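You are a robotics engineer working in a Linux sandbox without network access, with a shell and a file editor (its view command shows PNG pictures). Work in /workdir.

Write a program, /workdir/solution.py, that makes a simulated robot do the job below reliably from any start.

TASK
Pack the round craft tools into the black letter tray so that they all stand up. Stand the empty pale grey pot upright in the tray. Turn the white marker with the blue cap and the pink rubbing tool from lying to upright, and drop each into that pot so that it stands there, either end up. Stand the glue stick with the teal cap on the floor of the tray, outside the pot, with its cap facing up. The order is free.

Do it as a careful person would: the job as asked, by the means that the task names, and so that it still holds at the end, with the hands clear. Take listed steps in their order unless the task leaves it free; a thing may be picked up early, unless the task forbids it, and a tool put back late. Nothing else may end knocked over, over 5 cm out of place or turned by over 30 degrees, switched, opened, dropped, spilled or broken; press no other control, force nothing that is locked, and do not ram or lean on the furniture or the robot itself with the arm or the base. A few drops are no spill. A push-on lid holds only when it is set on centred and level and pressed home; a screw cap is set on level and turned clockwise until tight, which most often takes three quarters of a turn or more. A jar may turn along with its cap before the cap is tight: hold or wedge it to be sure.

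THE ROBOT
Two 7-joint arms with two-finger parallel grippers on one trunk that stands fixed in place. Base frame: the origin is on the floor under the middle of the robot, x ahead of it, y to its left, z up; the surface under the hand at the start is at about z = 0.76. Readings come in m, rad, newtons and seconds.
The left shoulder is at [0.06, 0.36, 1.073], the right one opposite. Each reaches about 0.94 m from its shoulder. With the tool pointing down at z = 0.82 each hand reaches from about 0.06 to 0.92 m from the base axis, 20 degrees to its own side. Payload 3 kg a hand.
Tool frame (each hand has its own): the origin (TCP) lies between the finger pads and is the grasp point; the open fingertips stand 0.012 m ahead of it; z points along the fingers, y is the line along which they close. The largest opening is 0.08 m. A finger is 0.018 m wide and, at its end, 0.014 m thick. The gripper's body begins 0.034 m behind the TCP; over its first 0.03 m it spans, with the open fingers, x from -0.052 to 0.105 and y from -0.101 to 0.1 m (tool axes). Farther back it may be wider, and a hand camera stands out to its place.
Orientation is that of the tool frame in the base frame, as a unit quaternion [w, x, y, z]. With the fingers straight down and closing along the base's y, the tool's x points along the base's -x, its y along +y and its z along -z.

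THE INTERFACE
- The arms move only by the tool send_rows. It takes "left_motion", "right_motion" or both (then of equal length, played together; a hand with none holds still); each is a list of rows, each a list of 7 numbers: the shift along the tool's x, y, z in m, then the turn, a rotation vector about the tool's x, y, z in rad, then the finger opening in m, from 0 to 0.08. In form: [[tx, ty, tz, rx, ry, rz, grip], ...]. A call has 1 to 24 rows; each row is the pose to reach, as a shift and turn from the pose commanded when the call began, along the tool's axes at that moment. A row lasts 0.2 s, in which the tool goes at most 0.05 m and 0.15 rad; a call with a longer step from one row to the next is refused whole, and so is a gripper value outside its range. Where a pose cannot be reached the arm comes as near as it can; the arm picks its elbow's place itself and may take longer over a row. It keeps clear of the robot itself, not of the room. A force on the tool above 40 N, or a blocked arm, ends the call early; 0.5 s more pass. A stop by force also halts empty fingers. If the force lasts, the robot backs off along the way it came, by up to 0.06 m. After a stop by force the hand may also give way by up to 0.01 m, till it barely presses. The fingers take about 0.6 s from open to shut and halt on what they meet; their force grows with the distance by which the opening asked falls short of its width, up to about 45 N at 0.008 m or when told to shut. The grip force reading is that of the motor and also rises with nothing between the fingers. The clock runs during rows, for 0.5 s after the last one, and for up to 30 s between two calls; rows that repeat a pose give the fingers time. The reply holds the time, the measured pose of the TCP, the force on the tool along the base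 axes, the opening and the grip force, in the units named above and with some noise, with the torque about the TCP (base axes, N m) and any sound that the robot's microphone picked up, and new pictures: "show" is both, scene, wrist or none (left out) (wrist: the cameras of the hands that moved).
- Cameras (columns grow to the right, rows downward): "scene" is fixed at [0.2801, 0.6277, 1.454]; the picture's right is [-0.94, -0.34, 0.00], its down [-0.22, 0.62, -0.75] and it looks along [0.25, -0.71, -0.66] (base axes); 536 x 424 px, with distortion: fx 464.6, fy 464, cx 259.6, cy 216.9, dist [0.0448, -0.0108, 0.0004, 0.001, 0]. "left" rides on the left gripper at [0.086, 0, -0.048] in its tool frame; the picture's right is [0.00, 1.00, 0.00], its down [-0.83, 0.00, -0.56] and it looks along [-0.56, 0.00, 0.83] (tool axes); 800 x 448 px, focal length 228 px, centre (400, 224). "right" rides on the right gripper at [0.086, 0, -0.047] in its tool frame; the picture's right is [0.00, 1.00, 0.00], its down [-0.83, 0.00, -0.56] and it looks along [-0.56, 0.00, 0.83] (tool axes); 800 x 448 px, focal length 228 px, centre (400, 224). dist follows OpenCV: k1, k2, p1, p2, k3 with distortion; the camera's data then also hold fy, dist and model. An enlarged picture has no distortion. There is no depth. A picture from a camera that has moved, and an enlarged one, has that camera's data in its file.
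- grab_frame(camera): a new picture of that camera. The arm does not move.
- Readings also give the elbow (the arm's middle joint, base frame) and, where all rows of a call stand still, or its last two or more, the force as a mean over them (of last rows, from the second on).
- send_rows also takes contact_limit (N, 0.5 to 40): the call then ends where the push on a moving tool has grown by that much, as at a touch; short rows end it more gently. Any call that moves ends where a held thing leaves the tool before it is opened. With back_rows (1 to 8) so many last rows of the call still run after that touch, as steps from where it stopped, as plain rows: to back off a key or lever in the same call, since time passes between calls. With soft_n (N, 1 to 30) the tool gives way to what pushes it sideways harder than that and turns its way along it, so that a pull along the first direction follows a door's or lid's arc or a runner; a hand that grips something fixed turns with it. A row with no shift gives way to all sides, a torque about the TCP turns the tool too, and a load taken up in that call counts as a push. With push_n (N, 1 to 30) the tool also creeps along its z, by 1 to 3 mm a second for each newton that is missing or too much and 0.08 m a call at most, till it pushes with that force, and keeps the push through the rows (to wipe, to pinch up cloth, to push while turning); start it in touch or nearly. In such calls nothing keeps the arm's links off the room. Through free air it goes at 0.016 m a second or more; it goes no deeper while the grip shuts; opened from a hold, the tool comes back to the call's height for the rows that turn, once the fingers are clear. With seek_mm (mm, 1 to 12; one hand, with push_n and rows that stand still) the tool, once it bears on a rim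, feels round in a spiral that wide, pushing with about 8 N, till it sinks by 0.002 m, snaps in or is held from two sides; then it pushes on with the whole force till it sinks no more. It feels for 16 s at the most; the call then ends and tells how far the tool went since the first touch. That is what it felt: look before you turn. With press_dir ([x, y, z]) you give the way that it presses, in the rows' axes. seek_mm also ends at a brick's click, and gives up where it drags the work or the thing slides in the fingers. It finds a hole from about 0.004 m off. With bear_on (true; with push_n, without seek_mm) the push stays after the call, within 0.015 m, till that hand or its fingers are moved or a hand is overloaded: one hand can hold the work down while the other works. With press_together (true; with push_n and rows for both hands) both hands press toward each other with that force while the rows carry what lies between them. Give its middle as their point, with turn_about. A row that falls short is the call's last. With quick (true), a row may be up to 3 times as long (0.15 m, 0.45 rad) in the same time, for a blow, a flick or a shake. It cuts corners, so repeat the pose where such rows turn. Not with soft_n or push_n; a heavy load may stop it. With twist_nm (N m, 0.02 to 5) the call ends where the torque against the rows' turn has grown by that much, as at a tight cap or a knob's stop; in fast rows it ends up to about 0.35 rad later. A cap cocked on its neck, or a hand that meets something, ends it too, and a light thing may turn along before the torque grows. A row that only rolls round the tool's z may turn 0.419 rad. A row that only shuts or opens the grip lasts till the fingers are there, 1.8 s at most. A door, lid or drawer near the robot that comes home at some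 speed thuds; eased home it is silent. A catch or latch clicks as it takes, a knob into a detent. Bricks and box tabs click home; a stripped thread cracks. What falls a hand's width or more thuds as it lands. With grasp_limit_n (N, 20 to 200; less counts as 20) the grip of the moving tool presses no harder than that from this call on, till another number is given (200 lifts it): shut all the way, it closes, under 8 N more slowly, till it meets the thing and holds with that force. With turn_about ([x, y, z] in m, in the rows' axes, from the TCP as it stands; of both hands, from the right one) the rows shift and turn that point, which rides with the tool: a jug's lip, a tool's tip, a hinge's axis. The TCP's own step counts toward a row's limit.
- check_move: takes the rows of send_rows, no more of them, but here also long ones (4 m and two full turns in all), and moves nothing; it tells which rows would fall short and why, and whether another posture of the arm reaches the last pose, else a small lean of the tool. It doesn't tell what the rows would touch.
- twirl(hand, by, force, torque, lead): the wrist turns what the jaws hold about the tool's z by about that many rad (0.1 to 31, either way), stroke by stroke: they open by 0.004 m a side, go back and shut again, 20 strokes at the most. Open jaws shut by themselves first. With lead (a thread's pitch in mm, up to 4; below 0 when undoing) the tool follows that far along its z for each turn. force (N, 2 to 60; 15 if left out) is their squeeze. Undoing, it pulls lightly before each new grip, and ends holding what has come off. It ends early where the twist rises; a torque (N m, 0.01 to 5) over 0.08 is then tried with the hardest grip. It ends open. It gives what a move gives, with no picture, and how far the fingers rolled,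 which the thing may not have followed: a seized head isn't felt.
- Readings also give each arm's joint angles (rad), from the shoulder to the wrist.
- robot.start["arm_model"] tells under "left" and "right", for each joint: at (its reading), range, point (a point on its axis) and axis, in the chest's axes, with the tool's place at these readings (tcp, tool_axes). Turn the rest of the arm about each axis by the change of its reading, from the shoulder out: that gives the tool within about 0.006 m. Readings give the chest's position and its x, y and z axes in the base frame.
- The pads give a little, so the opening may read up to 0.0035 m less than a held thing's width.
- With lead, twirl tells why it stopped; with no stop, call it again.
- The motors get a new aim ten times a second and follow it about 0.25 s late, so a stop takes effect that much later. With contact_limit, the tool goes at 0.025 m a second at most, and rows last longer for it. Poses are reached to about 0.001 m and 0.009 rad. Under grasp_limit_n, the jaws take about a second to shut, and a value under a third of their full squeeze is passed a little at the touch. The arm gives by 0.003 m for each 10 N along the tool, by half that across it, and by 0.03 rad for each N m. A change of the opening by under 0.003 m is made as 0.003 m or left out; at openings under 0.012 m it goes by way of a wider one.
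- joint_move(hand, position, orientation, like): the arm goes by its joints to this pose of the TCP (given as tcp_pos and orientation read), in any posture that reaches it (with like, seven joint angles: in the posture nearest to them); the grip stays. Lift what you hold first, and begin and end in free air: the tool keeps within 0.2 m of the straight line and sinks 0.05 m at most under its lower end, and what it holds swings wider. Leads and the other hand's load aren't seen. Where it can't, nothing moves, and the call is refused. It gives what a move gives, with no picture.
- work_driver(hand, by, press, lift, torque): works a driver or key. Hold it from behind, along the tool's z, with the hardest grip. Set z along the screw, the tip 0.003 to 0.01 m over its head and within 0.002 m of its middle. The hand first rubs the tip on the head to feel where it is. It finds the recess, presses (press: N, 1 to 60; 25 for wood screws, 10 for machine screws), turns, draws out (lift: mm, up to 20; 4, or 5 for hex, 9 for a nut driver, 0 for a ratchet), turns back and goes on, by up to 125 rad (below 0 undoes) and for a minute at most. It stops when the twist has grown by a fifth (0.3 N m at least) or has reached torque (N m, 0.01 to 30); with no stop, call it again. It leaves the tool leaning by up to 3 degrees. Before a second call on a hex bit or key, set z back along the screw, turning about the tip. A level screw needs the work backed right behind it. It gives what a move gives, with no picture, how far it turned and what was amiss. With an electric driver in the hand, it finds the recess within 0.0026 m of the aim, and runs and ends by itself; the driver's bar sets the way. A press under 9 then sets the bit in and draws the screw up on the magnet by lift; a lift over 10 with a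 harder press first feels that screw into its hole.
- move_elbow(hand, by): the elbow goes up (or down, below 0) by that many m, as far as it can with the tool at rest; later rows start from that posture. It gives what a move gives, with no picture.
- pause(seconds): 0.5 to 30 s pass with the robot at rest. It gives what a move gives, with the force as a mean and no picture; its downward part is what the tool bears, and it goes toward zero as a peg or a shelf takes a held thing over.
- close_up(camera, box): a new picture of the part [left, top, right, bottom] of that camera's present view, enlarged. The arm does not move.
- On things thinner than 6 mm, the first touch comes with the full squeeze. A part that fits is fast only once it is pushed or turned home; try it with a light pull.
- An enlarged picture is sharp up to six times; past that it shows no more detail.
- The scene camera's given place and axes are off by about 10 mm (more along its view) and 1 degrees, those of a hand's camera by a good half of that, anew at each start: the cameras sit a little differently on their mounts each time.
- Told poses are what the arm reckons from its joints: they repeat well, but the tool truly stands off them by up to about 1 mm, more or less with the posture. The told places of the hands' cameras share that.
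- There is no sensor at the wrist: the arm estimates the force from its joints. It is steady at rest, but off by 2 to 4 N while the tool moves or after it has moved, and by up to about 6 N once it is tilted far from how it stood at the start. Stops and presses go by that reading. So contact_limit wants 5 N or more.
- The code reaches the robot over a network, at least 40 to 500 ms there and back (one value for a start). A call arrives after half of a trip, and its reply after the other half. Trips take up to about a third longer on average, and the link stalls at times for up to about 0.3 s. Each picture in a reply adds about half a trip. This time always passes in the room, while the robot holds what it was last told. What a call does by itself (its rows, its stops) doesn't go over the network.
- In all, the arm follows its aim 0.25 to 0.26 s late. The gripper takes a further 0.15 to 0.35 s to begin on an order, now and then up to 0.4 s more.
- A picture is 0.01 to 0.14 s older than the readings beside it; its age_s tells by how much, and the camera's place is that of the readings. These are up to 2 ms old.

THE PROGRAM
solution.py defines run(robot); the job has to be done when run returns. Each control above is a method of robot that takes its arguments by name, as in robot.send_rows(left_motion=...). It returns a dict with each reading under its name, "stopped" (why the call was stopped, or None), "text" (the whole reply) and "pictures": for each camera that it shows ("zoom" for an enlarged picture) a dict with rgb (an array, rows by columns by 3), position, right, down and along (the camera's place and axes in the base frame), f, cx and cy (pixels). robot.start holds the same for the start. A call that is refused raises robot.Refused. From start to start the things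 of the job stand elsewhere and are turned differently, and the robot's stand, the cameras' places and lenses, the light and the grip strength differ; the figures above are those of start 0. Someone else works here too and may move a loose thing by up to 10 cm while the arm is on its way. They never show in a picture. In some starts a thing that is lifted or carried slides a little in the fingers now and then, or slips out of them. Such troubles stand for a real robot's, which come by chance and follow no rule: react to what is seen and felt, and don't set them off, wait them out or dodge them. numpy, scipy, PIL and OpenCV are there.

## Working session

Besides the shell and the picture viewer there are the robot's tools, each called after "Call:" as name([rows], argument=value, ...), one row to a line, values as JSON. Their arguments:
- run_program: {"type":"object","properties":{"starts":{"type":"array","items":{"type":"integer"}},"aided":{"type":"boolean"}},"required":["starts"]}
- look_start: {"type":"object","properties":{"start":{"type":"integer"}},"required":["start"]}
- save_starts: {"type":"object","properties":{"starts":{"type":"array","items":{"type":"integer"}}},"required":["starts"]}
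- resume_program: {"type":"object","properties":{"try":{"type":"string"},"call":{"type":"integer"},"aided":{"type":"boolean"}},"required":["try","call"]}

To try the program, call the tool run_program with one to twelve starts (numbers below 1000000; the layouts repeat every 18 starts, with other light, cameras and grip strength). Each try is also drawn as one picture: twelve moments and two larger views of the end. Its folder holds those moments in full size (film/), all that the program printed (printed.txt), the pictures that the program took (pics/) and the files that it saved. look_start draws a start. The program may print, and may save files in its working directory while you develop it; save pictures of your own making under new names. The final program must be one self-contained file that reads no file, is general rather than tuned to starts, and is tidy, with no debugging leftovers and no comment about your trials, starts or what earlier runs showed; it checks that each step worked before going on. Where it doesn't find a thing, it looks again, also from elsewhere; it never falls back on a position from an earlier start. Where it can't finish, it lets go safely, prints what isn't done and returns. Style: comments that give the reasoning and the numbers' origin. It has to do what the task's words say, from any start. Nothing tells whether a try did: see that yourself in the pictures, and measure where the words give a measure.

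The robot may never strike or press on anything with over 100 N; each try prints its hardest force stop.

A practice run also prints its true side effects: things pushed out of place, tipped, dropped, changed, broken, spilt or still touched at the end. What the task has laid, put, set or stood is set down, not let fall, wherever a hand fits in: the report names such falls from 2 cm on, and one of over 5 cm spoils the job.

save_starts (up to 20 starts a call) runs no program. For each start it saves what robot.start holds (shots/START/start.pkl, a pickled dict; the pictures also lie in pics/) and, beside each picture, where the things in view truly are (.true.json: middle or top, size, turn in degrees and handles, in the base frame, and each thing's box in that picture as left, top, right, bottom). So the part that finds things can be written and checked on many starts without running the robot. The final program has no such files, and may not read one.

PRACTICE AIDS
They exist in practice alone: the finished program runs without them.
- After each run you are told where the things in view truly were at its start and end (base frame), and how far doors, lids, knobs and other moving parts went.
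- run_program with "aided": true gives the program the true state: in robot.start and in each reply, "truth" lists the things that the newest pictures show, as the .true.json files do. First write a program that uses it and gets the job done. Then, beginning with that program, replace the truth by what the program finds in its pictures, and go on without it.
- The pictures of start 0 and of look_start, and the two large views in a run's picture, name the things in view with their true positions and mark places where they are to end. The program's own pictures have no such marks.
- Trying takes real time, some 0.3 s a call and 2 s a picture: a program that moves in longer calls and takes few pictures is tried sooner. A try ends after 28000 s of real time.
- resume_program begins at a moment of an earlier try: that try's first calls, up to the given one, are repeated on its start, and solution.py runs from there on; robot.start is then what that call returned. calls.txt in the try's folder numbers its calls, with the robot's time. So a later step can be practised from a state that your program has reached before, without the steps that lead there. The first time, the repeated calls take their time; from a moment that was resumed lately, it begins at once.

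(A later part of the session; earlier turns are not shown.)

```bash
cd /workdir && ls -la . src dev runs && cat src/10_head.py
```

```text
.:
total 56
drwxr-xr-x  8 agent agent  4096 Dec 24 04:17 .
drwxr-xr-x 22 root  root   4096 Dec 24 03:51 ..
drwxr-xr-x  2 agent agent  4096 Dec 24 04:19 dev
drwxr-xr-x  2 agent agent  4096 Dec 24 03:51 pics
drwxr-xr-x 18 agent agent  4096 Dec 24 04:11 runs
drwxr-xr-x 20 agent agent  4096 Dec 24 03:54 shots
-rw-r--r--  1 agent agent 15901 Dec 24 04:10 solution.py
drwxr-xr-x  2 agent agent  4096 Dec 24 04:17 src
drwxr-xr-x  3 agent agent  4096 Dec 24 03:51 start0
-rw-r--r--  1 agent agent   768 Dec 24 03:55 summ.py

dev:
total 56
drwxr-xr-x 2 agent agent 4096 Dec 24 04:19 .
drwxr-xr-x 8 agent agent 4096 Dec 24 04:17 ..
-rw-r--r-- 1 agent agent 1738 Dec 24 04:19 CAL.pkl
-rw-r--r-- 1 agent agent 7135 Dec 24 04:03 aided0.py
-rw-r--r-- 1 agent agent 7997 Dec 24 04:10 aided1.py
-rw-r--r-- 1 agent agent 1746 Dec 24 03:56 base.py
-rw-r--r-- 1 agent agent 4733 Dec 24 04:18 cal_proto.py
-rw-r--r-- 1 agent agent  383 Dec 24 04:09 data.py
-rw-r--r-- 1 agent agent 7904 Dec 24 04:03 motion0.py
-rw-r--r-- 1 agent agent  607 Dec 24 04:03 sheet.py

runs:
total 72
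drwxr-xr-x 18 agent agent 4096 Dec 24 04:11 .
drwxr-xr-x  8 agent agent 4096 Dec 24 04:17 ..
drwxr-xr-x  4 agent agent 4096 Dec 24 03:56 002_start14
drwxr-xr-x  4 agent agent 4096 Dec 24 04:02 003_start0
drwxr-xr-x  4 agent agent 4096 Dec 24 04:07 004_start1
drwxr-xr-x  4 agent agent 4096 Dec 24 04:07 004_start2
drwxr-xr-x  4 agent agent 4096 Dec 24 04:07 004_start3
drwxr-xr-x  4 agent agent 4096 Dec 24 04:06 004_start4
drwxr-xr-x  4 agent agent 4096 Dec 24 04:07 004_start5
drwxr-xr-x  4 agent agent 4096 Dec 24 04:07 004_start6
drwxr-xr-x  4 agent agent 4096 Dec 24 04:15 005_start10
drwxr-xr-x  4 agent agent 4096 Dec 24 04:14 005_start11
drwxr-xr-x  4 agent agent 4096 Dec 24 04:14 005_start12
drwxr-xr-x  4 agent agent 4096 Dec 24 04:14 005_start13
drwxr-xr-x  4 agent agent 4096 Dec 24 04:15 005_start15
drwxr-xr-x  4 agent agent 4096 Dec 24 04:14 005_start7
drwxr-xr-x  4 agent agent 4096 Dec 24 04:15 005_start8
drwxr-xr-x  4 agent agent 4096 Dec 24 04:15 005_start9

src:
total 12
drwxr-xr-x 2 agent agent 4096 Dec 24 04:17 .
drwxr-xr-x 8 agent agent 4096 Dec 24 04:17 ..
-rw-r--r-- 1 agent agent 2619 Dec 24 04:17 10_head.py
"""Pack the round craft tools into the letter tray so that they all stand up.

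Each hand first looks at the table from five sides, which calibrates its camera and finds the
tray and the four things. Then one thing after the other is found afresh, gripped, carried low,
measured in the hand, set down and checked. Every step starts from what is seen at that moment,
so a thing that was moved, slid or fell is simply dealt with again where it now is.

Lengths are in metres and angles in radians. A tool pose is [x, y, z, yaw, pitch, roll]: with
all angles zero the fingers point down and the camera looks ahead; pitch lifts the camera's side.
"""
from dataclasses import dataclass
from functools import cached_property
from itertools import combinations, product

import cv2
import numpy as np
from scipy.optimize import least_squares
from scipy.spatial import cKDTree
from scipy.spatial.transform import Rotation

TABLE = 0.76                       # height of the work surface, from the robot's description
UP = np.array([0.0, 0.0, 1.0])
LEVEL = np.array([1.0, 1.0, 0.0])  # multiplying by it drops a vector's height
FINGERS_DOWN = np.diag([-1.0, 1.0, -1.0])
CAMERA_ON_TOOL = np.array([0.086, 0.0, -0.048])
RANDOM = np.random.default_rng(0)


# ---------------------------------------------------------------------------------- geometry

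def norm(v):
    return np.linalg.norm(v, axis=-1)


def unit(v):
    return v / (norm(v)[..., None] + 1e-12)


def dot(a, b):
    return (a * b).sum(-1)


def heading(angle):
    return np.stack([np.cos(angle), np.sin(angle), np.zeros_like(angle)], -1)


def bearing(v):
    return np.arctan2(v[..., 1], v[..., 0])


def wrap(angle):
    return (angle + np.pi) % (2 * np.pi) - np.pi


def full_turn(count):
    return np.arange(count) * 2 * np.pi / count


def across(axis):
    """Two unit vectors square to an axis and to each other; the first is level."""
    side = heading(bearing(axis) + np.pi / 2)
    return side, np.cross(axis, side)


def tool_axes(pose):
    return Rotation.from_euler('ZYX', pose[..., 3:]).as_matrix() @ FINGERS_DOWN


def tool_angles(axes):
    m = axes @ FINGERS_DOWN
    return np.stack([np.arctan2(m[..., 1, 0], m[..., 0, 0]), -np.arcsin(np.clip(m[..., 2, 0], -1, 1)),
                     np.arctan2(m[..., 2, 1], m[..., 2, 2])], -1)


def camera_pose(place, yaw, pitch):
    """The tool pose that brings the hand camera to a place."""
    pose = np.array([*place, yaw, pitch, 0.0])
    pose[:3] -= tool_axes(pose) @ CAMERA_ON_TOOL
    return pose


def shifted(pose, shift):
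    return pose + np.concatenate([shift, np.zeros_like(shift)], -1)
```

```bash
cd /workdir && cat dev/motion0.py dev/aided0.py
```

```text
import numpy as np, cv2, pickle, time
from scipy.spatial.transform import Rotation

TABLE = 0.76
DOWN = np.diag([-1.0, 1.0, -1.0])
UP = np.array([0.0, 0.0, 1.0])

def unit(v): return v / np.linalg.norm(v, axis=-1, keepdims=True)
def heading(a): return np.array([np.cos(a), np.sin(a), 0.0])
def bearing(v): return np.arctan2(v[..., 1], v[..., 0])
def wrap(a): return (a + np.pi) % (2 * np.pi) - np.pi
def pose(p, yaw, pitch=0.0, roll=0.0): return np.array([*p, yaw, pitch, roll], float)
def axes(P): return Rotation.from_euler('ZYX', np.asarray(P)[..., 3:]).as_matrix() @ DOWN
def raised(P, dz): return P + [0, 0, dz, 0, 0, 0]
def pose_with(local, world, yaw, pitch=0.0, roll=0.0):
    P = pose(world, yaw, pitch, roll); P[:3] -= axes(P) @ local; return P

def box(xs, ys, zs, step=0.012):
    g = [np.linspace(a, b, int(np.ceil(abs(b - a) / step)) + 1) for a, b in (xs, ys, zs)]
    return np.stack(np.meshgrid(*g), -1).reshape(-1, 3)
BODY = np.vstack([box((-.021, .021), (-.102, .102), (-.034, -.034)), box((-.025, .025), (-.104, .104), (-.06, -.06)),
                  box((-.031, .031), (-.104, .104), (-.1, -.1)),
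                  box((-.052, -.022), (-.022, .022), (-.044, -.085)), box((.075, .112), (-.014, .014), (-.047, -.085))])
def hand_points(w):
    h = w / 2
    f = np.vstack([box((-.009, .009), (h, h + .014), (-.008, .011), .007), box((-.0105, .0105), (h + .012, h + .027), (-.034, -.024), .008)])
    return np.vstack([BODY, f, f * [1, -1, 1]])

def clearance(pts, radii, obstacles):
    best = np.full(pts.shape[:-2], 1.0)
    for a, b, r, top in obstacles:
        a, b = np.asarray(a)[:2], np.asarray(b)[:2]
        d = pts[..., :2] - a; e = b - a
        t = np.clip(d @ e / max(e @ e, 1e-9), 0, 1)
        side = np.linalg.norm(d - t[..., None] * e, axis=-1) - r
        over = pts[..., 2] - top
        dist = np.hypot(np.maximum(side, 0), np.maximum(over, 0)) + np.minimum(np.maximum(side, over), 0)
        best = np.minimum(best, (dist - radii).min(-1))
    return best

LOG = []
_out = []
def print(*a): _out.append(' '.join(str(x) for x in a))
class Arm:
    def __init__(self, robot, name):
        self.robot, self.name = robot, name
        m = robot.start['arm_model'][name]
        c, A = np.array(robot.start['chest position']), np.array(robot.start['chest axes'])
        self.q0, self.limits = np.array(m['at']), np.array(m['range']).T
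        self.points, self.spindles = c + np.array(m['point']) @ A, unit(np.array(m['axis']) @ A)
        self.tcp0, self.axes0 = c + np.array(m['tcp']) @ A, (np.array(m['tool_axes']) @ A).T
        self.side = np.sign(self.points[0, 1])
        self.pose = np.zeros(6); self.opening = 0.08
        self.read(robot.start)
    def read(self, o):
        w, x, y, z = o[self.name + '_orientation']
        e = Rotation.from_matrix(Rotation.from_quat([x, y, z, w]).as_matrix() @ DOWN).as_euler('ZYX')
        e[0] = self.pose[3] + wrap(e[0] - self.pose[3])
        self.pose = np.r_[o[self.name + '_tcp_pos'], e]
        self.width = o[self.name + '_width']; self.force = np.array(o[self.name + '_wrist_force'])
        self.q = np.array(o[self.name + '_joint angles']); self.o = o
    def forward(self, q):
        R = np.tile(np.eye(3), (len(q), 1, 1)); t = np.zeros((len(q), 3)); pts, ax = [], []
        for j in range(7):
            pts.append(R @ self.points[j] + t); ax.append(R @ self.spindles[j])
            R = R @ Rotation.from_rotvec(np.outer(q[:, j] - self.q0[j], self.spindles[j])).as_matrix()
            t = pts[-1] - R @ self.points[j]
        return R @ self.tcp0 + t, R @ self.axes0, np.stack(pts, 1), np.stack(ax, 1)
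    def solve(self, P):
        P = np.atleast_2d(P); goal = axes(P)
        swing = bearing(P[:, :3] - self.points[0]) - bearing(self.tcp0 - self.points[0])
        q = np.tile(self.q0, (len(P), 1))
        q[:, 0] += swing * self.spindles[0, 2]
        q[:, 6] += (P[:, 3] - bearing(-self.axes0[:, 0]) - swing) * self.spindles[6, 2]
        lo, hi = self.limits[0] + 0.05, self.limits[1] - 0.05
        lo[3] = 0.5
        for _ in range(40):
            q = np.clip(q, lo, hi)
            p, R, pts, ax = self.forward(q)
            err = np.c_[P[:, :3] - p, 0.3 * Rotation.from_matrix(goal @ R.transpose(0, 2, 1)).as_rotvec()]
            Jt = np.concatenate([np.cross(ax, p[:, None] - pts), 0.3 * ax], 2)
            dq = (Jt @ np.linalg.solve(Jt.transpose(0, 2, 1) @ Jt + 1e-3 * np.eye(6), err[..., None]))[..., 0]
            q = q + dq / np.maximum(1, np.abs(dq).max(1, keepdims=True) / 0.2)
        margin = np.minimum(q - lo, hi - q).min(1)
        miss = np.linalg.norm(err, axis=1)
        strain = np.where(miss < 0.002, np.maximum(0, 1 - margin / 0.5) ** 2, np.inf)
        w = pts[:, 5]; e = unit(pts[:, 3] - w); z = R[:, :, 2]
        balls = np.stack([w, w + .07 * ax[:, 5], w - .07 * ax[:, 5], p - .15 * z, p - .22 * z, w + .1 * e, w + .2 * e], 1)
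        self.lastq = q
        return strain, balls
    def room(self, P, obstacles, opening, load=np.zeros((0, 3))):
        P = np.atleast_2d(P)
        strain, balls = self.solve(P)
        local = np.vstack([hand_points(opening), load])
        pts = P[:, None, :3] + local @ axes(P).transpose(0, 2, 1)
        floor = [((0, 0), (0, 0), 9, TABLE)]
        return strain, np.minimum(clearance(pts, 0, obstacles), clearance(balls, np.array([.06, .055, .055, .05, .05, .08, .08]), obstacles + floor))
    def send(self, rows, **kw):
        o = self.robot.send_rows(**{self.name + '_motion': rows}, **kw); self.read(o)
        LOG.append(('move', self.name, {k: v for k, v in o.items() if k != 'pictures'}))
        if o['stopped']: print('  stopped:', o['stopped'], self.pose.round(4), self.force)
        return o['stopped']
    def move(self, *way, step=0.045, turn=0.14, **kw):
        path, a = [], self.pose
        for b in way:
            n = int(np.ceil(max(np.linalg.norm((b - a)[:3]) / step, (np.hypot(*(b - a)[3:5]) + abs((b - a)[5])) / turn, 1e-6)))
            path += list(np.linspace(a, b, n + 1)[1:]); a = b
        for part in np.array_split(np.array(path), int(np.ceil(len(path) / 24))):
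            R = axes(self.pose)
            rows = np.c_[(part[:, :3] - self.pose[:3]) @ R, Rotation.from_matrix(R.T @ axes(part)).as_rotvec(), np.full(len(part), self.opening)]
            s = self.send(rows.tolist(), **kw)
            if s: return s
        d = self.pose - way[-1]
        if np.linalg.norm(d[:3]) > 0.004 or np.abs(d[3:]).max() > 0.02: print('  SHORT', d.round(3), self.o['text'][-300:])
    def grip(self, w, **kw):
        self.opening = w
        return self.send([[0, 0, 0, 0, 0, 0, w]], **kw)
    def travel(self, goal, obstacles, load=np.zeros((0, 3)), **kw):
        a, b = self.pose.copy(), goal.copy()
        floor = [((0, 0), (0, 0), 9, TABLE + 0.015)]
        for z in np.arange(min(a[2], b[2]), TABLE + 0.4, 0.015):
            a[2], b[2] = max(a[2], z), max(b[2], z)
            if self.room(np.linspace(a, b, 25), obstacles + floor, self.opening, load)[1].min() > 0.02: break
        return self.move(a, b, goal, **kw)
    def swing(self, goal):
        if self.pose[2] < 1.0: self.move(raised(self.pose, 1.005 - self.pose[2]))
        g = goal.copy(); g[2] = max(g[2], 1.0)
        self.solve(g); x, y, z, w = Rotation.from_matrix(axes(g)).as_quat()
        try:
            o = self.robot.joint_move(hand=self.name, position=g[:3].tolist(), orientation=[w, x, y, z], like=self.lastq[0].tolist())
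            self.pose[3] = g[3]; self.read(o); print('  swing', o['stopped'], (self.q - self.lastq[0]).round(2))
        except self.robot.Refused as e:
            print('  REFUSED', e); self.move(g)
    def look(self, tag=''):
        o = self.robot.grab_frame(camera=self.name)
        pic = dict(o['pictures'][self.name]); pic['rgb'] = cv2.imencode('.png', pic['rgb'])[1]
        LOG.append(('pic', self.name, tag, pic, o.get('truth'), self.pose.copy(), self.width))
        return o
CAM = np.array([0.086, 0, -0.048])
def run(robot):
    try: work(robot)
    finally: pickle.dump(LOG, open('log.pkl', 'wb')); open('out.txt','w').write('\n'.join(_out))
def work(robot):
    np.set_printoptions(suppress=True, linewidth=200)
    L, R = Arm(robot, 'left'), Arm(robot, 'right')
    T = {t['name']: t for t in robot.start['truth']}
    def look(a, tag, n=None):
        o = a.look(tag)
        for t in o['truth']:
            k = t['name']
            if k in T and 'centre' in t and k != n and np.linalg.norm(np.subtract(t['centre'], T[k]['centre'])) > 0.004: print('  MOVED', k, T[k]['centre'], t['centre'])
            T[k] = t
        if n:
            t = T[n]; print(tag, a.o['clock'], n, t['centre'], t['yaw'], t['tilt'], t['foot_top_z'], 'local', ((t['centre'] - a.pose[:3]) @ axes(a.pose)).round(4), 'w', a.width, 'F', a.force, any(x['name'] == n for x in o['truth']))
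    C = lambda n: np.array(T[n]['centre'])
    def tray():
        t = T['tray']; y = np.radians(t['yaw']); return np.array(t['top']), heading(y), heading(y + np.pi / 2)
    def obst(*skip):
        c, u, v = tray(); k = [c + .108 * a * u + .148 * b * v for a, b in [(1, 1), (1, -1), (-1, -1), (-1, 1)]]
        out = [(k[i], k[i - 1], .003, TABLE + .065) for i in range(4)]
        for n, r in [('brush pot', .04), ('glue stick', .0125)]:
            if n not in skip: out.append((C(n), C(n), r, T[n]['foot_top_z'][1]))
        return out
    def park(a): a.swing(pose([0.42, a.side * 0.7, 1.1], 0, 0.3))
    for a, views in [(R, [((0.5, -0.3, 1.16), 0, .6), ((0.6, -0.4, 1.1), 1.0, 0.0), ((0.55, -0.12, 1.1), -0.6, 0.25)]),
                     (L, [((0.5, 0.2, 1.16), 0, .6), ((0.62, 0.35, 1.1), -1.0, 0.0), ((0.6, 0.0, 1.1), 0.6, 0.25)])]:
        for c, y, p in views:
            a.swing(pose_with(CAM, c, y, p)); look(a, 'survey')
        park(a)
    def choose(grasps, places, og, op, w, bias=0):
        best = (np.inf,)
        for a in (R, L):
            def cost(P, o):
                s, c = a.room(P, o, w); return s + np.where(c > 0.003, np.maximum(0, 1 - c / 0.03) ** 2, np.inf)
            cg, cp = cost(grasps, og), cost(places, op) + bias
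            tot = cg[:, None] + cp[None] + 0.05 * np.abs(grasps[:, None, 3] - places[None, :, 3]) + 0.03 * np.abs(grasps[:, None, 3]) + 0.3 * np.linalg.norm(places[:, :2] - a.points[0, :2], axis=1)[None]
            i, j = np.unravel_index(tot.argmin(), tot.shape)
            print('  plan', a.name, tot[i, j].round(2), cg[i].round(2), cp[j].round(2), grasps[i].round(2), places[j].round(2))
            if tot[i, j] < best[0]: best = (tot[i, j], a, grasps[i], places[j])
        o = L if best[1] is R else R
        if abs(o.pose[1]) < 0.6: park(o)
        return best[1:]
    yaws = np.radians(np.arange(-240, 241, 15))
    def approach(n, make, w):
        while True:
            c0 = C(n)
            a, g, p = choose(*make()[:2], obst(n), obst(n, 'brush pot' if n != 'glue stick' else ''), w, make()[2])
            a.opening = w
            a.swing(g); look(a, 'high', n); a.move(raised(g, 0.11)); look(a, 'hover', n)
            if np.linalg.norm(C(n) - c0) > 0.003: print('  SHIFTED 1'); continue
            a.move(raised(g, 0.04)); look(a, 'near', n)
            if np.linalg.norm(C(n) - c0) > 0.003: print('  SHIFTED 2'); continue
            a.move(raised(g, 0.008), contact_limit=8)
            if a.move(g, step=0.002, contact_limit=6): a.move(raised(a.pose, 0.002))
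            a.solve(g); print('  q', a.q, a.lastq[0].round(2))
            a.grip(0); look(a, 'gripped', n)
            return a, g, p
    c, u, v = tray()
    spots = [c + s * 0.05 * v for s in (1, -1)]
    k = int(np.argmax([s[1] + s[0] for s in spots])); sg = (1, -1)[k]
    def mk_pot():
        c, u, v = tray(); spot = c + sg * 0.05 * v; top = C('brush pot') * [1, 1, 0] + UP * (TABLE + .095)
        loc = np.array([0, 0.038, -0.014])
        return np.array([pose_with(loc, top, y) for y in yaws]), np.array([pose_with(loc, spot + UP * .095, y) for y in yaws]), 0
    def mk_glue():
        c, u, v = tray(); spot = c - sg * 0.075 * v; top = C('glue stick') * [1, 1, 0] + UP * (TABLE + .097)
        loc = np.array([0, 0, -0.018])
        return np.array([pose_with(loc, top, y) for y in yaws]), np.array([pose_with(loc, spot + UP * .097, y) for y in yaws]), 0
    for n, mk, w in [('brush pot', mk_pot, 0.03), ('glue stick', mk_glue, 0.055)]:
      for attempt in range(3):
        if T[n]['tilt'] > 10: break
        a, g, p = approach(n, mk, w)
        ang = np.linspace(0, 6.28, 16)
        load = np.c_[np.cos(ang), np.sin(ang), 0 * ang] * (0.04 if n == 'brush pot' else 0.012) + [0, 0.038 * (n == 'brush pot'), 0.08]
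        s = a.move(raised(g, 0.03), step=0.015); look(a, 'lifted', n)
        if not s: s = a.travel(raised(p, 0.085), obst(n), load, step=0.03, turn=0.1); look(a, 'over', n)
        if not s: s = a.move(raised(p, 0.012), step=0.02)
        if s:
            a.opening = w; a.move(raised(a.pose, 0.1)); look(a, 'lost', n); continue
        a.move(raised(p, -0.003), step=0.0015, contact_limit=5); look(a, 'down', n)
        a.grip(w); a.move(raised(a.pose, 0.04), raised(a.pose, 0.13), step=0.02); look(a, 'left', n)
        break
    alpha, lean = np.radians(37), np.radians(10)
    first = None
    for n, length, hold, r, w in [('burnisher', .12, .08, .005, .024), ('marker pen', .135, .113, .009, .04)]:
      for attempt in range(3):
        dirl = np.array([np.cos(alpha), 0, np.sin(alpha)]); dn = np.array([-np.sin(alpha), 0, np.cos(alpha)])
        off = 0.008 if n == 'burnisher' else 0.0065
        foot = hold * dirl + off * dn
        def mk():
            y0 = np.radians(T[n]['yaw']); G = []
            for k in range(-3, 4):
                if n == 'burnisher' and k % 2: continue
                y = y0 + k * np.pi
                if abs(y) < 5: G.append(pose(C(n) + heading(y) * (hold - length / 2) + UP * (off + 0.001 * (n == 'burnisher')) - (n == 'burnisher') * 0.003 * heading(y + np.pi / 2), y, alpha))
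            base = C('brush pot') * [1, 1, 0] + UP * (TABLE + .004 + (0.014 if n == 'burnisher' else 0.008))
            P = np.array([pose_with(foot, base + heading(y) * (0.002 if n == 'burnisher' else 0.008), y, alpha + lean - np.pi / 2) for y in yaws])
            return np.array(G), P, 0 if first is None else 0.4 * (1 + np.cos(yaws - first))
        a, g, p = approach(n, mk, w)
        load = np.linspace(0, 1, 8)[:, None] * foot
        s = a.move(raised(g, 0.04), step=0.015); look(a, 'lifted', n)
        if not s: s = a.travel(raised(p, 0.115), obst(n), load, step=0.03, turn=0.12); look(a, 'over', n)
        if not s: s = a.move(raised(p, 0.03), step=0.02)
        if s:
            a.opening = w; a.move(raised(a.pose, 0.1)); look(a, 'lost', n); continue
        a.move(p, step=0.003, contact_limit=5); 
        a.solve(p); print('  q', a.q, a.lastq[0].round(2))
        a.grip(2 * r + 0.012); a.move(raised(a.pose, 0.05), raised(a.pose, 0.1), step=0.015); look(a, 'left', n)
        first = p[3]
        a.opening = 0.08
        a.move(pose_with(CAM, C('brush pot') + UP * 0.27, a.pose[3], 0.3)); look(a, 'check', n)
        break
```

```bash
cd /workdir && cat dev/cal_proto.py dev/data.py dev/sheet.py dev/aided1.py
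```

```text
import sys,time; sys.path.insert(0,'dev')
from data import *
exec(open('src/10_head.py').read())
np.set_printoptions(suppress=True,linewidth=200,precision=1)
def hand_boxes(w):
    h=w/2
    B=[((-.021,-.102,-.06),(.021,.102,-.034))]
    for s in (1,-1): B+=[((-.009,s*h,-.008),(.009,s*(h+.014),.012)),((-.01,s*(h+.007),-.02),(.01,s*(h+.022),-.008)),((-.0105,s*(h+.011),-.036),(.0105,s*(h+.027),-.02))]
    return np.sort(np.array(B),1)
def corners(B): return np.stack([B[:,[i,j,k],[0,1,2]] for i,j,k in product((0,1),repeat=3)],1)
def cam(p,m):
    A=np.column_stack([p['right'],p['down'],p['along']])
    return p['position']+A@m[:3], A@Rotation.from_rotvec(m[3:6]).as_matrix(), p['f']*(1+m[6]), np.array([p['cx'],p['cy']])-0.5
def project(c,P):
    d=(P-c[0])@c[1]; return (c[3]+c[2]*d[...,:2]/np.maximum(d[...,2:],1e-4)).astype(np.float32)
def rays(c,uv): return unit(np.c_[(uv-c[3])/c[2],np.ones(len(uv))]@c[1].T)
def ground(c,uv,z):
    d=rays(c,uv); return c[0]+d*((z-c[0][2])/d[:,2])[:,None]
S=0.0012
X,Y=np.meshgrid(np.arange(0.5,1.15,S),np.arange(-0.6,0.6,S),indexing='ij'); G=np.stack([X,Y,X*0+0.765],-1)
def matches(E,m,rad):
    cs=[cam(e['pic'],m) for e in E]; O=[];V=[];C=[]; h=10
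    for e,c in zip(E,cs):
        uv=project(c,G); g=cv2.cvtColor(e['pic']['rgb'],cv2.COLOR_RGB2GRAY).astype(np.float32)
        o=np.log(cv2.remap(g,uv,None,cv2.INTER_LINEAR)+20); O.append(cv2.GaussianBlur(o,(0,0),1.2)-cv2.GaussianBlur(o,(0,0),5))
        ok=np.ones(g.shape,np.uint8)
        for b in corners(hand_boxes(e['width'])): cv2.fillConvexPoly(ok,cv2.convexHull(project(c,e['pose'][:3]+b@tool_axes(e['pose']).T).astype(np.int32)),0)
        ok=cv2.erode(ok,np.ones((21,21)))
        v=cv2.remap(ok,uv,None,cv2.INTER_NEAREST)*(norm(G-c[0])<0.55)
        V.append(cv2.erode(v,np.ones((2*h+1,)*2)))
        V[-1][:h+rad]=0;V[-1][-h-rad:]=0;V[-1][:,:h+rad]=0;V[-1][:,-h-rad:]=0
        C.append(cv2.goodFeaturesToTrack(O[-1],250,0.006,8,mask=V[-1],blockSize=9).reshape(-1,2).astype(int))
    out=[]
    for i,j in combinations(range(len(E)),2):
        A=[];B=[]
        for x,y in C[i]:
            if not V[j][y,x]: continue
            r=cv2.matchTemplate(O[j][y-h-rad:y+h+rad+1,x-h-rad:x+h+rad+1],O[i][y-h:y+h+1,x-h:x+h+1],cv2.TM_CCOEFF_NORMED)
            v,u=np.unravel_index(r.argmax(),r.shape)
            if r[v,u]<0.9 or not(0<u<2*rad and 0<v<2*rad): continue
            n=r[v-1:v+2,u-1:u+2]; gy,gx=np.gradient(n); cr=(n[0,0]+n[2,2]-n[0,2]-n[2,0])/4
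            H=np.array([[n[0,1]+n[2,1]-2*n[1,1],cr],[cr,n[1,0]+n[1,2]-2*n[1,1]]])
            if np.linalg.eigvalsh(H)[1]>-0.02: continue
            o=-np.linalg.solve(H,[gy[1,1],gx[1,1]])
            A.append(G[y,x]); B.append(G[y,x]+S*np.array([v-rad+o[0],u-rad+o[1],0]))
        if A: out.append((i,j,project(cs[i],np.array(A)),project(cs[j],np.array(B))))
    return out
def calib(E,free_f=False,zs=0.008):
    m=np.zeros(7)
    for rad,scales in [(20,(8,2)),(5,(1,))]:
        M=matches(E,m,rad)
        def res(m,sc,raw=False):
            cs=[cam(e['pic'],m) for e in E]; r=[]; hs=[]
            for i,j,a,b in M:
                A=ground(cs[i],a,0.765); e=(A-ground(cs[j],b,0.765))[:,:2]
                par=((ground(cs[i],a,0.766)-ground(cs[j],b,0.766))[:,:2]-e)/0.001; n=np.linalg.norm(par,axis=1); par/=n[:,None]
                r.append(np.c_[(par[:,0]*e[:,1]-par[:,1]*e[:,0])/0.0005,(par*e).sum(1)/np.hypot(0.0005,zs*n)]); hs.append(5-1000*(par*e).sum(1)/n)
            r=np.vstack(r); q=r**2/sc**2+1e-12
            if raw: return r,np.concatenate(hs)
            return np.r_[(r*np.sqrt(np.log1p(q)/q)).ravel(),m[:3]/0.003,m[3:6]/0.006,m[6]/(0.05 if free_f else 1e-5)]
        for sc in scales: m=least_squares(res,m,args=(sc,),x_scale=0.005).x
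    r,hs=res(m,1,True)
    return m,len(r),np.median(np.abs(r[:,0]))*0.5,np.percentile(hs,[10,25,50])
if __name__=='__main__':
    CAL={}; ims=[]
    for d in sorted(glob.glob('runs/005*')):
        D=load(d)
        for arm in ['right','left']:
            E=[e for e in D if e['arm']==arm and e['tag']=='survey']
            m2=calib(E,True,0.03)[0]; t=time.time(); m,n,e,hs=calib(E,zs=0.03); CAL[d,arm]=m
            print(d[-7:],arm[0],m[:6]*1000,n,round(e,2),hs,'free',(m2-m)*1000,round(time.time()-t,1))
            e=E[0]; im=cv2.resize(e['pic']['rgb'][280:400,230:570,::-1],None,fx=1.18,fy=1.18); c=cam(e['pic'],m)
            for b in corners(hand_boxes(e['width']))[[1,4]]:
                for u in project(c,e['pose'][:3]+b@tool_axes(e['pose']).T): cv2.circle(im,tuple(np.round((u+0.5-[230,280])*1.18-0.5).astype(int)),1,(0,0,255),-1)
            ims.append(im)
    pickle.dump(CAL,open('/tmp/CAL.pkl','wb'))
    cv2.imwrite('/tmp/a.png',np.vstack([np.hstack(ims[i:i+4]) for i in range(0,16,4)]))
import pickle,cv2,numpy as np,glob
def load(d):
    out=[]
    for e in pickle.load(open(d+'/log.pkl','rb')):
        if e[0]=='pic':
            p=dict(e[3]); p['rgb']=cv2.imdecode(p['rgb'],1)
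            out.append(dict(arm=e[1],tag=e[2],pic=p,truth={t['name']:t for t in (e[4] or [])},pose=e[5],width=e[6]))
    return out
RUNS=['runs/003_start0']+sorted(glob.glob('runs/004_*'))
import sys,pickle,cv2,numpy as np
log=pickle.load(open(sys.argv[1]+'/log.pkl','rb'))
pics=[e for e in log if e[0]=='pic']
sel=eval(sys.argv[2]) if len(sys.argv)>2 else range(len(pics))
cols=int(sys.argv[3]) if len(sys.argv)>3 else 5
w=1600//cols; h=w*448//800
ims=[]
for i in sel:
    e=pics[i]; im=cv2.resize(cv2.imdecode(e[3]['rgb'],1)[:,:,::-1],(w,h),interpolation=cv2.INTER_AREA)
    cv2.putText(im,f'{i} {e[1][0]} {e[2]}',(3,14),0,0.5,(0,0,255),1); ims.append(im)
while len(ims)%cols: ims.append(ims[0]*0)
cv2.imwrite('/tmp/a.png',np.vstack([np.hstack(ims[i:i+cols]) for i in range(0,len(ims),cols)]))
CAM = np.array([0.086, 0, -0.048])
def run(robot):
    try: work(robot)
    finally: pickle.dump(LOG, open('log.pkl', 'wb')); open('out.txt','w').write('\n'.join(_out))
def work(robot):
    np.set_printoptions(suppress=True, linewidth=200)
    L, R = Arm(robot, 'left'), Arm(robot, 'right')
    T = {t['name']: t for t in robot.start['truth']}
    def look(a, tag, n=None):
        o = a.look(tag)
        for t in o['truth']:
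            k = t['name']
            if k in T and 'centre' in t and k != n and np.linalg.norm(np.subtract(t['centre'], T[k]['centre'])) > 0.004: print('  MOVED', k, T[k]['centre'], t['centre'])
            T[k] = t
        if n:
            t = T[n]; print(tag, a.o['clock'], n, t['centre'], t['yaw'], t['tilt'], t['foot_top_z'], 'local', ((t['centre'] - a.pose[:3]) @ axes(a.pose)).round(4), 'w', a.width, 'F', a.force, any(x['name'] == n for x in o['truth']))
    C = lambda n: np.array(T[n]['centre'])
    def tray():
        t = T['tray']; y = np.radians(t['yaw']); return np.array(t['top']), heading(y), heading(y + np.pi / 2)
    def obst(*skip):
        c, u, v = tray(); k = [c + .108 * a * u + .148 * b * v for a, b in [(1, 1), (1, -1), (-1, -1), (-1, 1)]]
        out = [(k[i], k[i - 1], .003, TABLE + .065) for i in range(4)]
        for n, r in [('brush pot', .04), ('glue stick', .0125)]:
            if n not in skip: out.append((C(n), C(n), r, T[n]['foot_top_z'][1]))
        return out
    def park(a): a.swing(pose([0.42, a.side * 0.7, 1.1], 0, 0.3))
    rng = np.random.default_rng(int(abs(L.pose[0]) * 1e4))
    park(L)
    for a in (R, L):
        for x, y, z, yw, p in [(.42, -.25, 1.16, 0, .3), (.68, .05, 1.07, -1.1, .2), (.55, -.15, 1.06, 0.2, -.2), (.74, -.33, 1.07, 1.6, .2), (.82, -.12, 1.09, 3.1, .55)]:
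            a.swing(pose_with(CAM, (x, -a.side * y, z), -a.side * yw, p)); look(a, 'survey')
        park(a)
    def choose(grasps, places, og, op, w, bias=0):
        best = (np.inf,)
        for a in (R, L):
            def cost(P, o):
                s, c = a.room(P, o, w); return s + np.where(c > 0.003, np.maximum(0, 1 - c / 0.03) ** 2, np.inf)
            cg, cp = cost(grasps, og), cost(places, op) + bias
            tot = cg[:, None] + cp[None] + 0.05 * np.abs(grasps[:, None, 3] - places[None, :, 3]) + 0.03 * np.abs(grasps[:, None, 3]) + 0.3 * np.linalg.norm(places[:, :2] - a.points[0, :2], axis=1)[None]
            i, j = np.unravel_index(tot.argmin(), tot.shape)
            print('  plan', a.name, tot[i, j].round(2), cg[i].round(2), cp[j].round(2), grasps[i].round(2), places[j].round(2))
            if tot[i, j] < best[0]: best = (tot[i, j], a, grasps[i], places[j])
        o = L if best[1] is R else R
        if abs(o.pose[1]) < 0.6: park(o)
        return best[1:]
    yaws = np.radians(np.arange(-240, 241, 15))
    def approach(n, make, w):
        while True:
            c0 = C(n)
            a, g, p = choose(*make()[:2], obst(n), obst(n, 'brush pot' if n != 'glue stick' else ''), w, make()[2])
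            a.opening = w
            a.swing(g); a.move(raised(g, 0.11)); look(a, 'hover', n)
            if np.linalg.norm(C(n) - c0) > 0.003: print('  SHIFTED 1'); continue
            a.move(raised(g, 0.04)); look(a, 'near', n)
            if np.linalg.norm(C(n) - c0) > 0.003: print('  SHIFTED 2'); continue
            a.move(raised(g, 0.008), contact_limit=8)
            if a.move(g, step=0.002, contact_limit=6): a.move(raised(a.pose, 0.002))
            a.solve(g); print('  q', a.q, a.lastq[0].round(2))
            a.grip(0)
            return a, g, p
    def spill(a, n, p, h):
        goal = raised(p, h); d = np.linalg.norm((goal - a.pose)[:2]); back = rng.uniform(0.03, 0.13) if n == 'brush pot' else rng.uniform(0.02, 0.2)
        P = goal + (a.pose - goal) * min(0.8, back / d); P[2] = goal[2]
        up = a.pose.copy(); up[2] = P[2]
        if not a.move(up, P, step=0.03, turn=0.1): look(a, 'held', n)
        a.grip(0.06); a.move(raised(a.pose, 0.05)); robot.pause(seconds=1.5); look(a, 'fell', n)
        if a is L: park(L)
        for y, h, pt in [(0.3, 0.3, 0.45), (1.8, 0.3, 0.0), (-0.9, 0.3, 0.0)]:
            c = C(n) * [1, 1, 0] + UP * (TABLE + h) - heading(y) * (0.0 if pt else 0.11)
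            if C(n)[1] < 0.15 and C(n)[0] < 0.7 and C(n)[2] > 0.7: R.swing(pose_with(CAM, c, y, pt)); look(R, 'around', n)
    c, u, v = tray()
    spots = [c + s * 0.05 * v for s in (1, -1)]
    k = int(np.argmax([s[1] + s[0] for s in spots])); sg = (1, -1)[k]; k0 = k
    def mk_pot():
        c, u, v = tray(); spot = c + sg * 0.05 * v; top = C('brush pot') * [1, 1, 0] + UP * (TABLE + .095)
        loc = np.array([0, 0.038, -0.014])
        return np.array([pose_with(loc, top, y) for y in yaws]), np.array([pose_with(loc, spot + UP * .095, y) for y in yaws]), 0
    def mk_glue():
        c, u, v = tray(); spot = c - sg * 0.075 * v; top = C('glue stick') * [1, 1, 0] + UP * (TABLE + .097)
        loc = np.array([0, 0, -0.018])
        return np.array([pose_with(loc, top, y) for y in yaws]), np.array([pose_with(loc, spot + UP * .097, y) for y in yaws]), 0
    for n, mk, w in [('brush pot', mk_pot, 0.03), ('glue stick', mk_glue, 0.055)]:
      for attempt in range(3):
        if T[n]['tilt'] > 10: break
        a, g, p = approach(n, mk, w)
        ang = np.linspace(0, 6.28, 16)
        load = np.c_[np.cos(ang), np.sin(ang), 0 * ang] * (0.04 if n == 'brush pot' else 0.012) + [0, 0.038 * (n == 'brush pot'), 0.08]
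        s = a.move(raised(g, 0.03), step=0.015); look(a, 'lifted', n)
        spill(a, n, p, 0.08 if n == 'brush pot' else 0.11); break
        if not s: s = a.travel(raised(p, 0.085), obst(n), load, step=0.03, turn=0.1); look(a, 'over', n)
        if not s: s = a.move(raised(p, 0.012), step=0.02)
        if s:
            a.opening = w; a.move(raised(a.pose, 0.1)); look(a, 'lost', n); continue
        a.move(raised(p, -0.003), step=0.0015, contact_limit=5); look(a, 'down', n)
        a.grip(w); a.move(raised(a.pose, 0.04), raised(a.pose, 0.13), step=0.02); look(a, 'left', n)
        break
    alpha, lean = np.radians(37), np.radians(10)
    first = None
    for n, length, hold, r, w in [('burnisher', .12, .08, .005, .024), ('marker pen', .135, .113, .009, .04)]:
      for attempt in range(3):
        dirl = np.array([np.cos(alpha), 0, np.sin(alpha)]); dn = np.array([-np.sin(alpha), 0, np.cos(alpha)])
        off = 0.008 if n == 'burnisher' else 0.0065
        foot = hold * dirl + off * dn
        def mk():
            y0 = np.radians(T[n]['yaw']); G = []
            for k in range(-3, 4):
                if n == 'burnisher' and k % 2: continue
                y = y0 + k * np.pi
                if abs(y) < 5: G.append(pose(C(n) + heading(y) * (hold - length / 2) + UP * (off + 0.001 * (n == 'burnisher')) - (n == 'burnisher') * 0.003 * heading(y + np.pi / 2), y, alpha))
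            base = spots[k0] * [1, 1, 0] + UP * (TABLE + .004 + (0.014 if n == 'burnisher' else 0.008))
            P = np.array([pose_with(foot, base + heading(y) * (0.002 if n == 'burnisher' else 0.008), y, alpha + lean - np.pi / 2) for y in yaws])
            return np.array(G), P, 0 if first is None else 0.4 * (1 + np.cos(yaws - first))
        a, g, p = approach(n, mk, w)
        load = np.linspace(0, 1, 8)[:, None] * foot
        s = a.move(raised(g, 0.04), step=0.015); look(a, 'lifted', n)
        spill(a, n, p, 0.115); break
        if not s: s = a.travel(raised(p, 0.115), obst(n), load, step=0.03, turn=0.12); look(a, 'over', n)
        if not s: s = a.move(raised(p, 0.03), step=0.02)
        if s:
            a.opening = w; a.move(raised(a.pose, 0.1)); look(a, 'lost', n); continue
        a.move(p, step=0.003, contact_limit=5); 
        a.solve(p); print('  q', a.q, a.lastq[0].round(2))
        a.grip(2 * r + 0.012); a.move(raised(a.pose, 0.05), raised(a.pose, 0.1), step=0.015); look(a, 'left', n)
        first = p[3]
        a.opening = 0.08
        a.move(pose_with(CAM, C('brush pot') + UP * 0.27, a.pose[3], 0.3)); look(a, 'check', n)
        break
```

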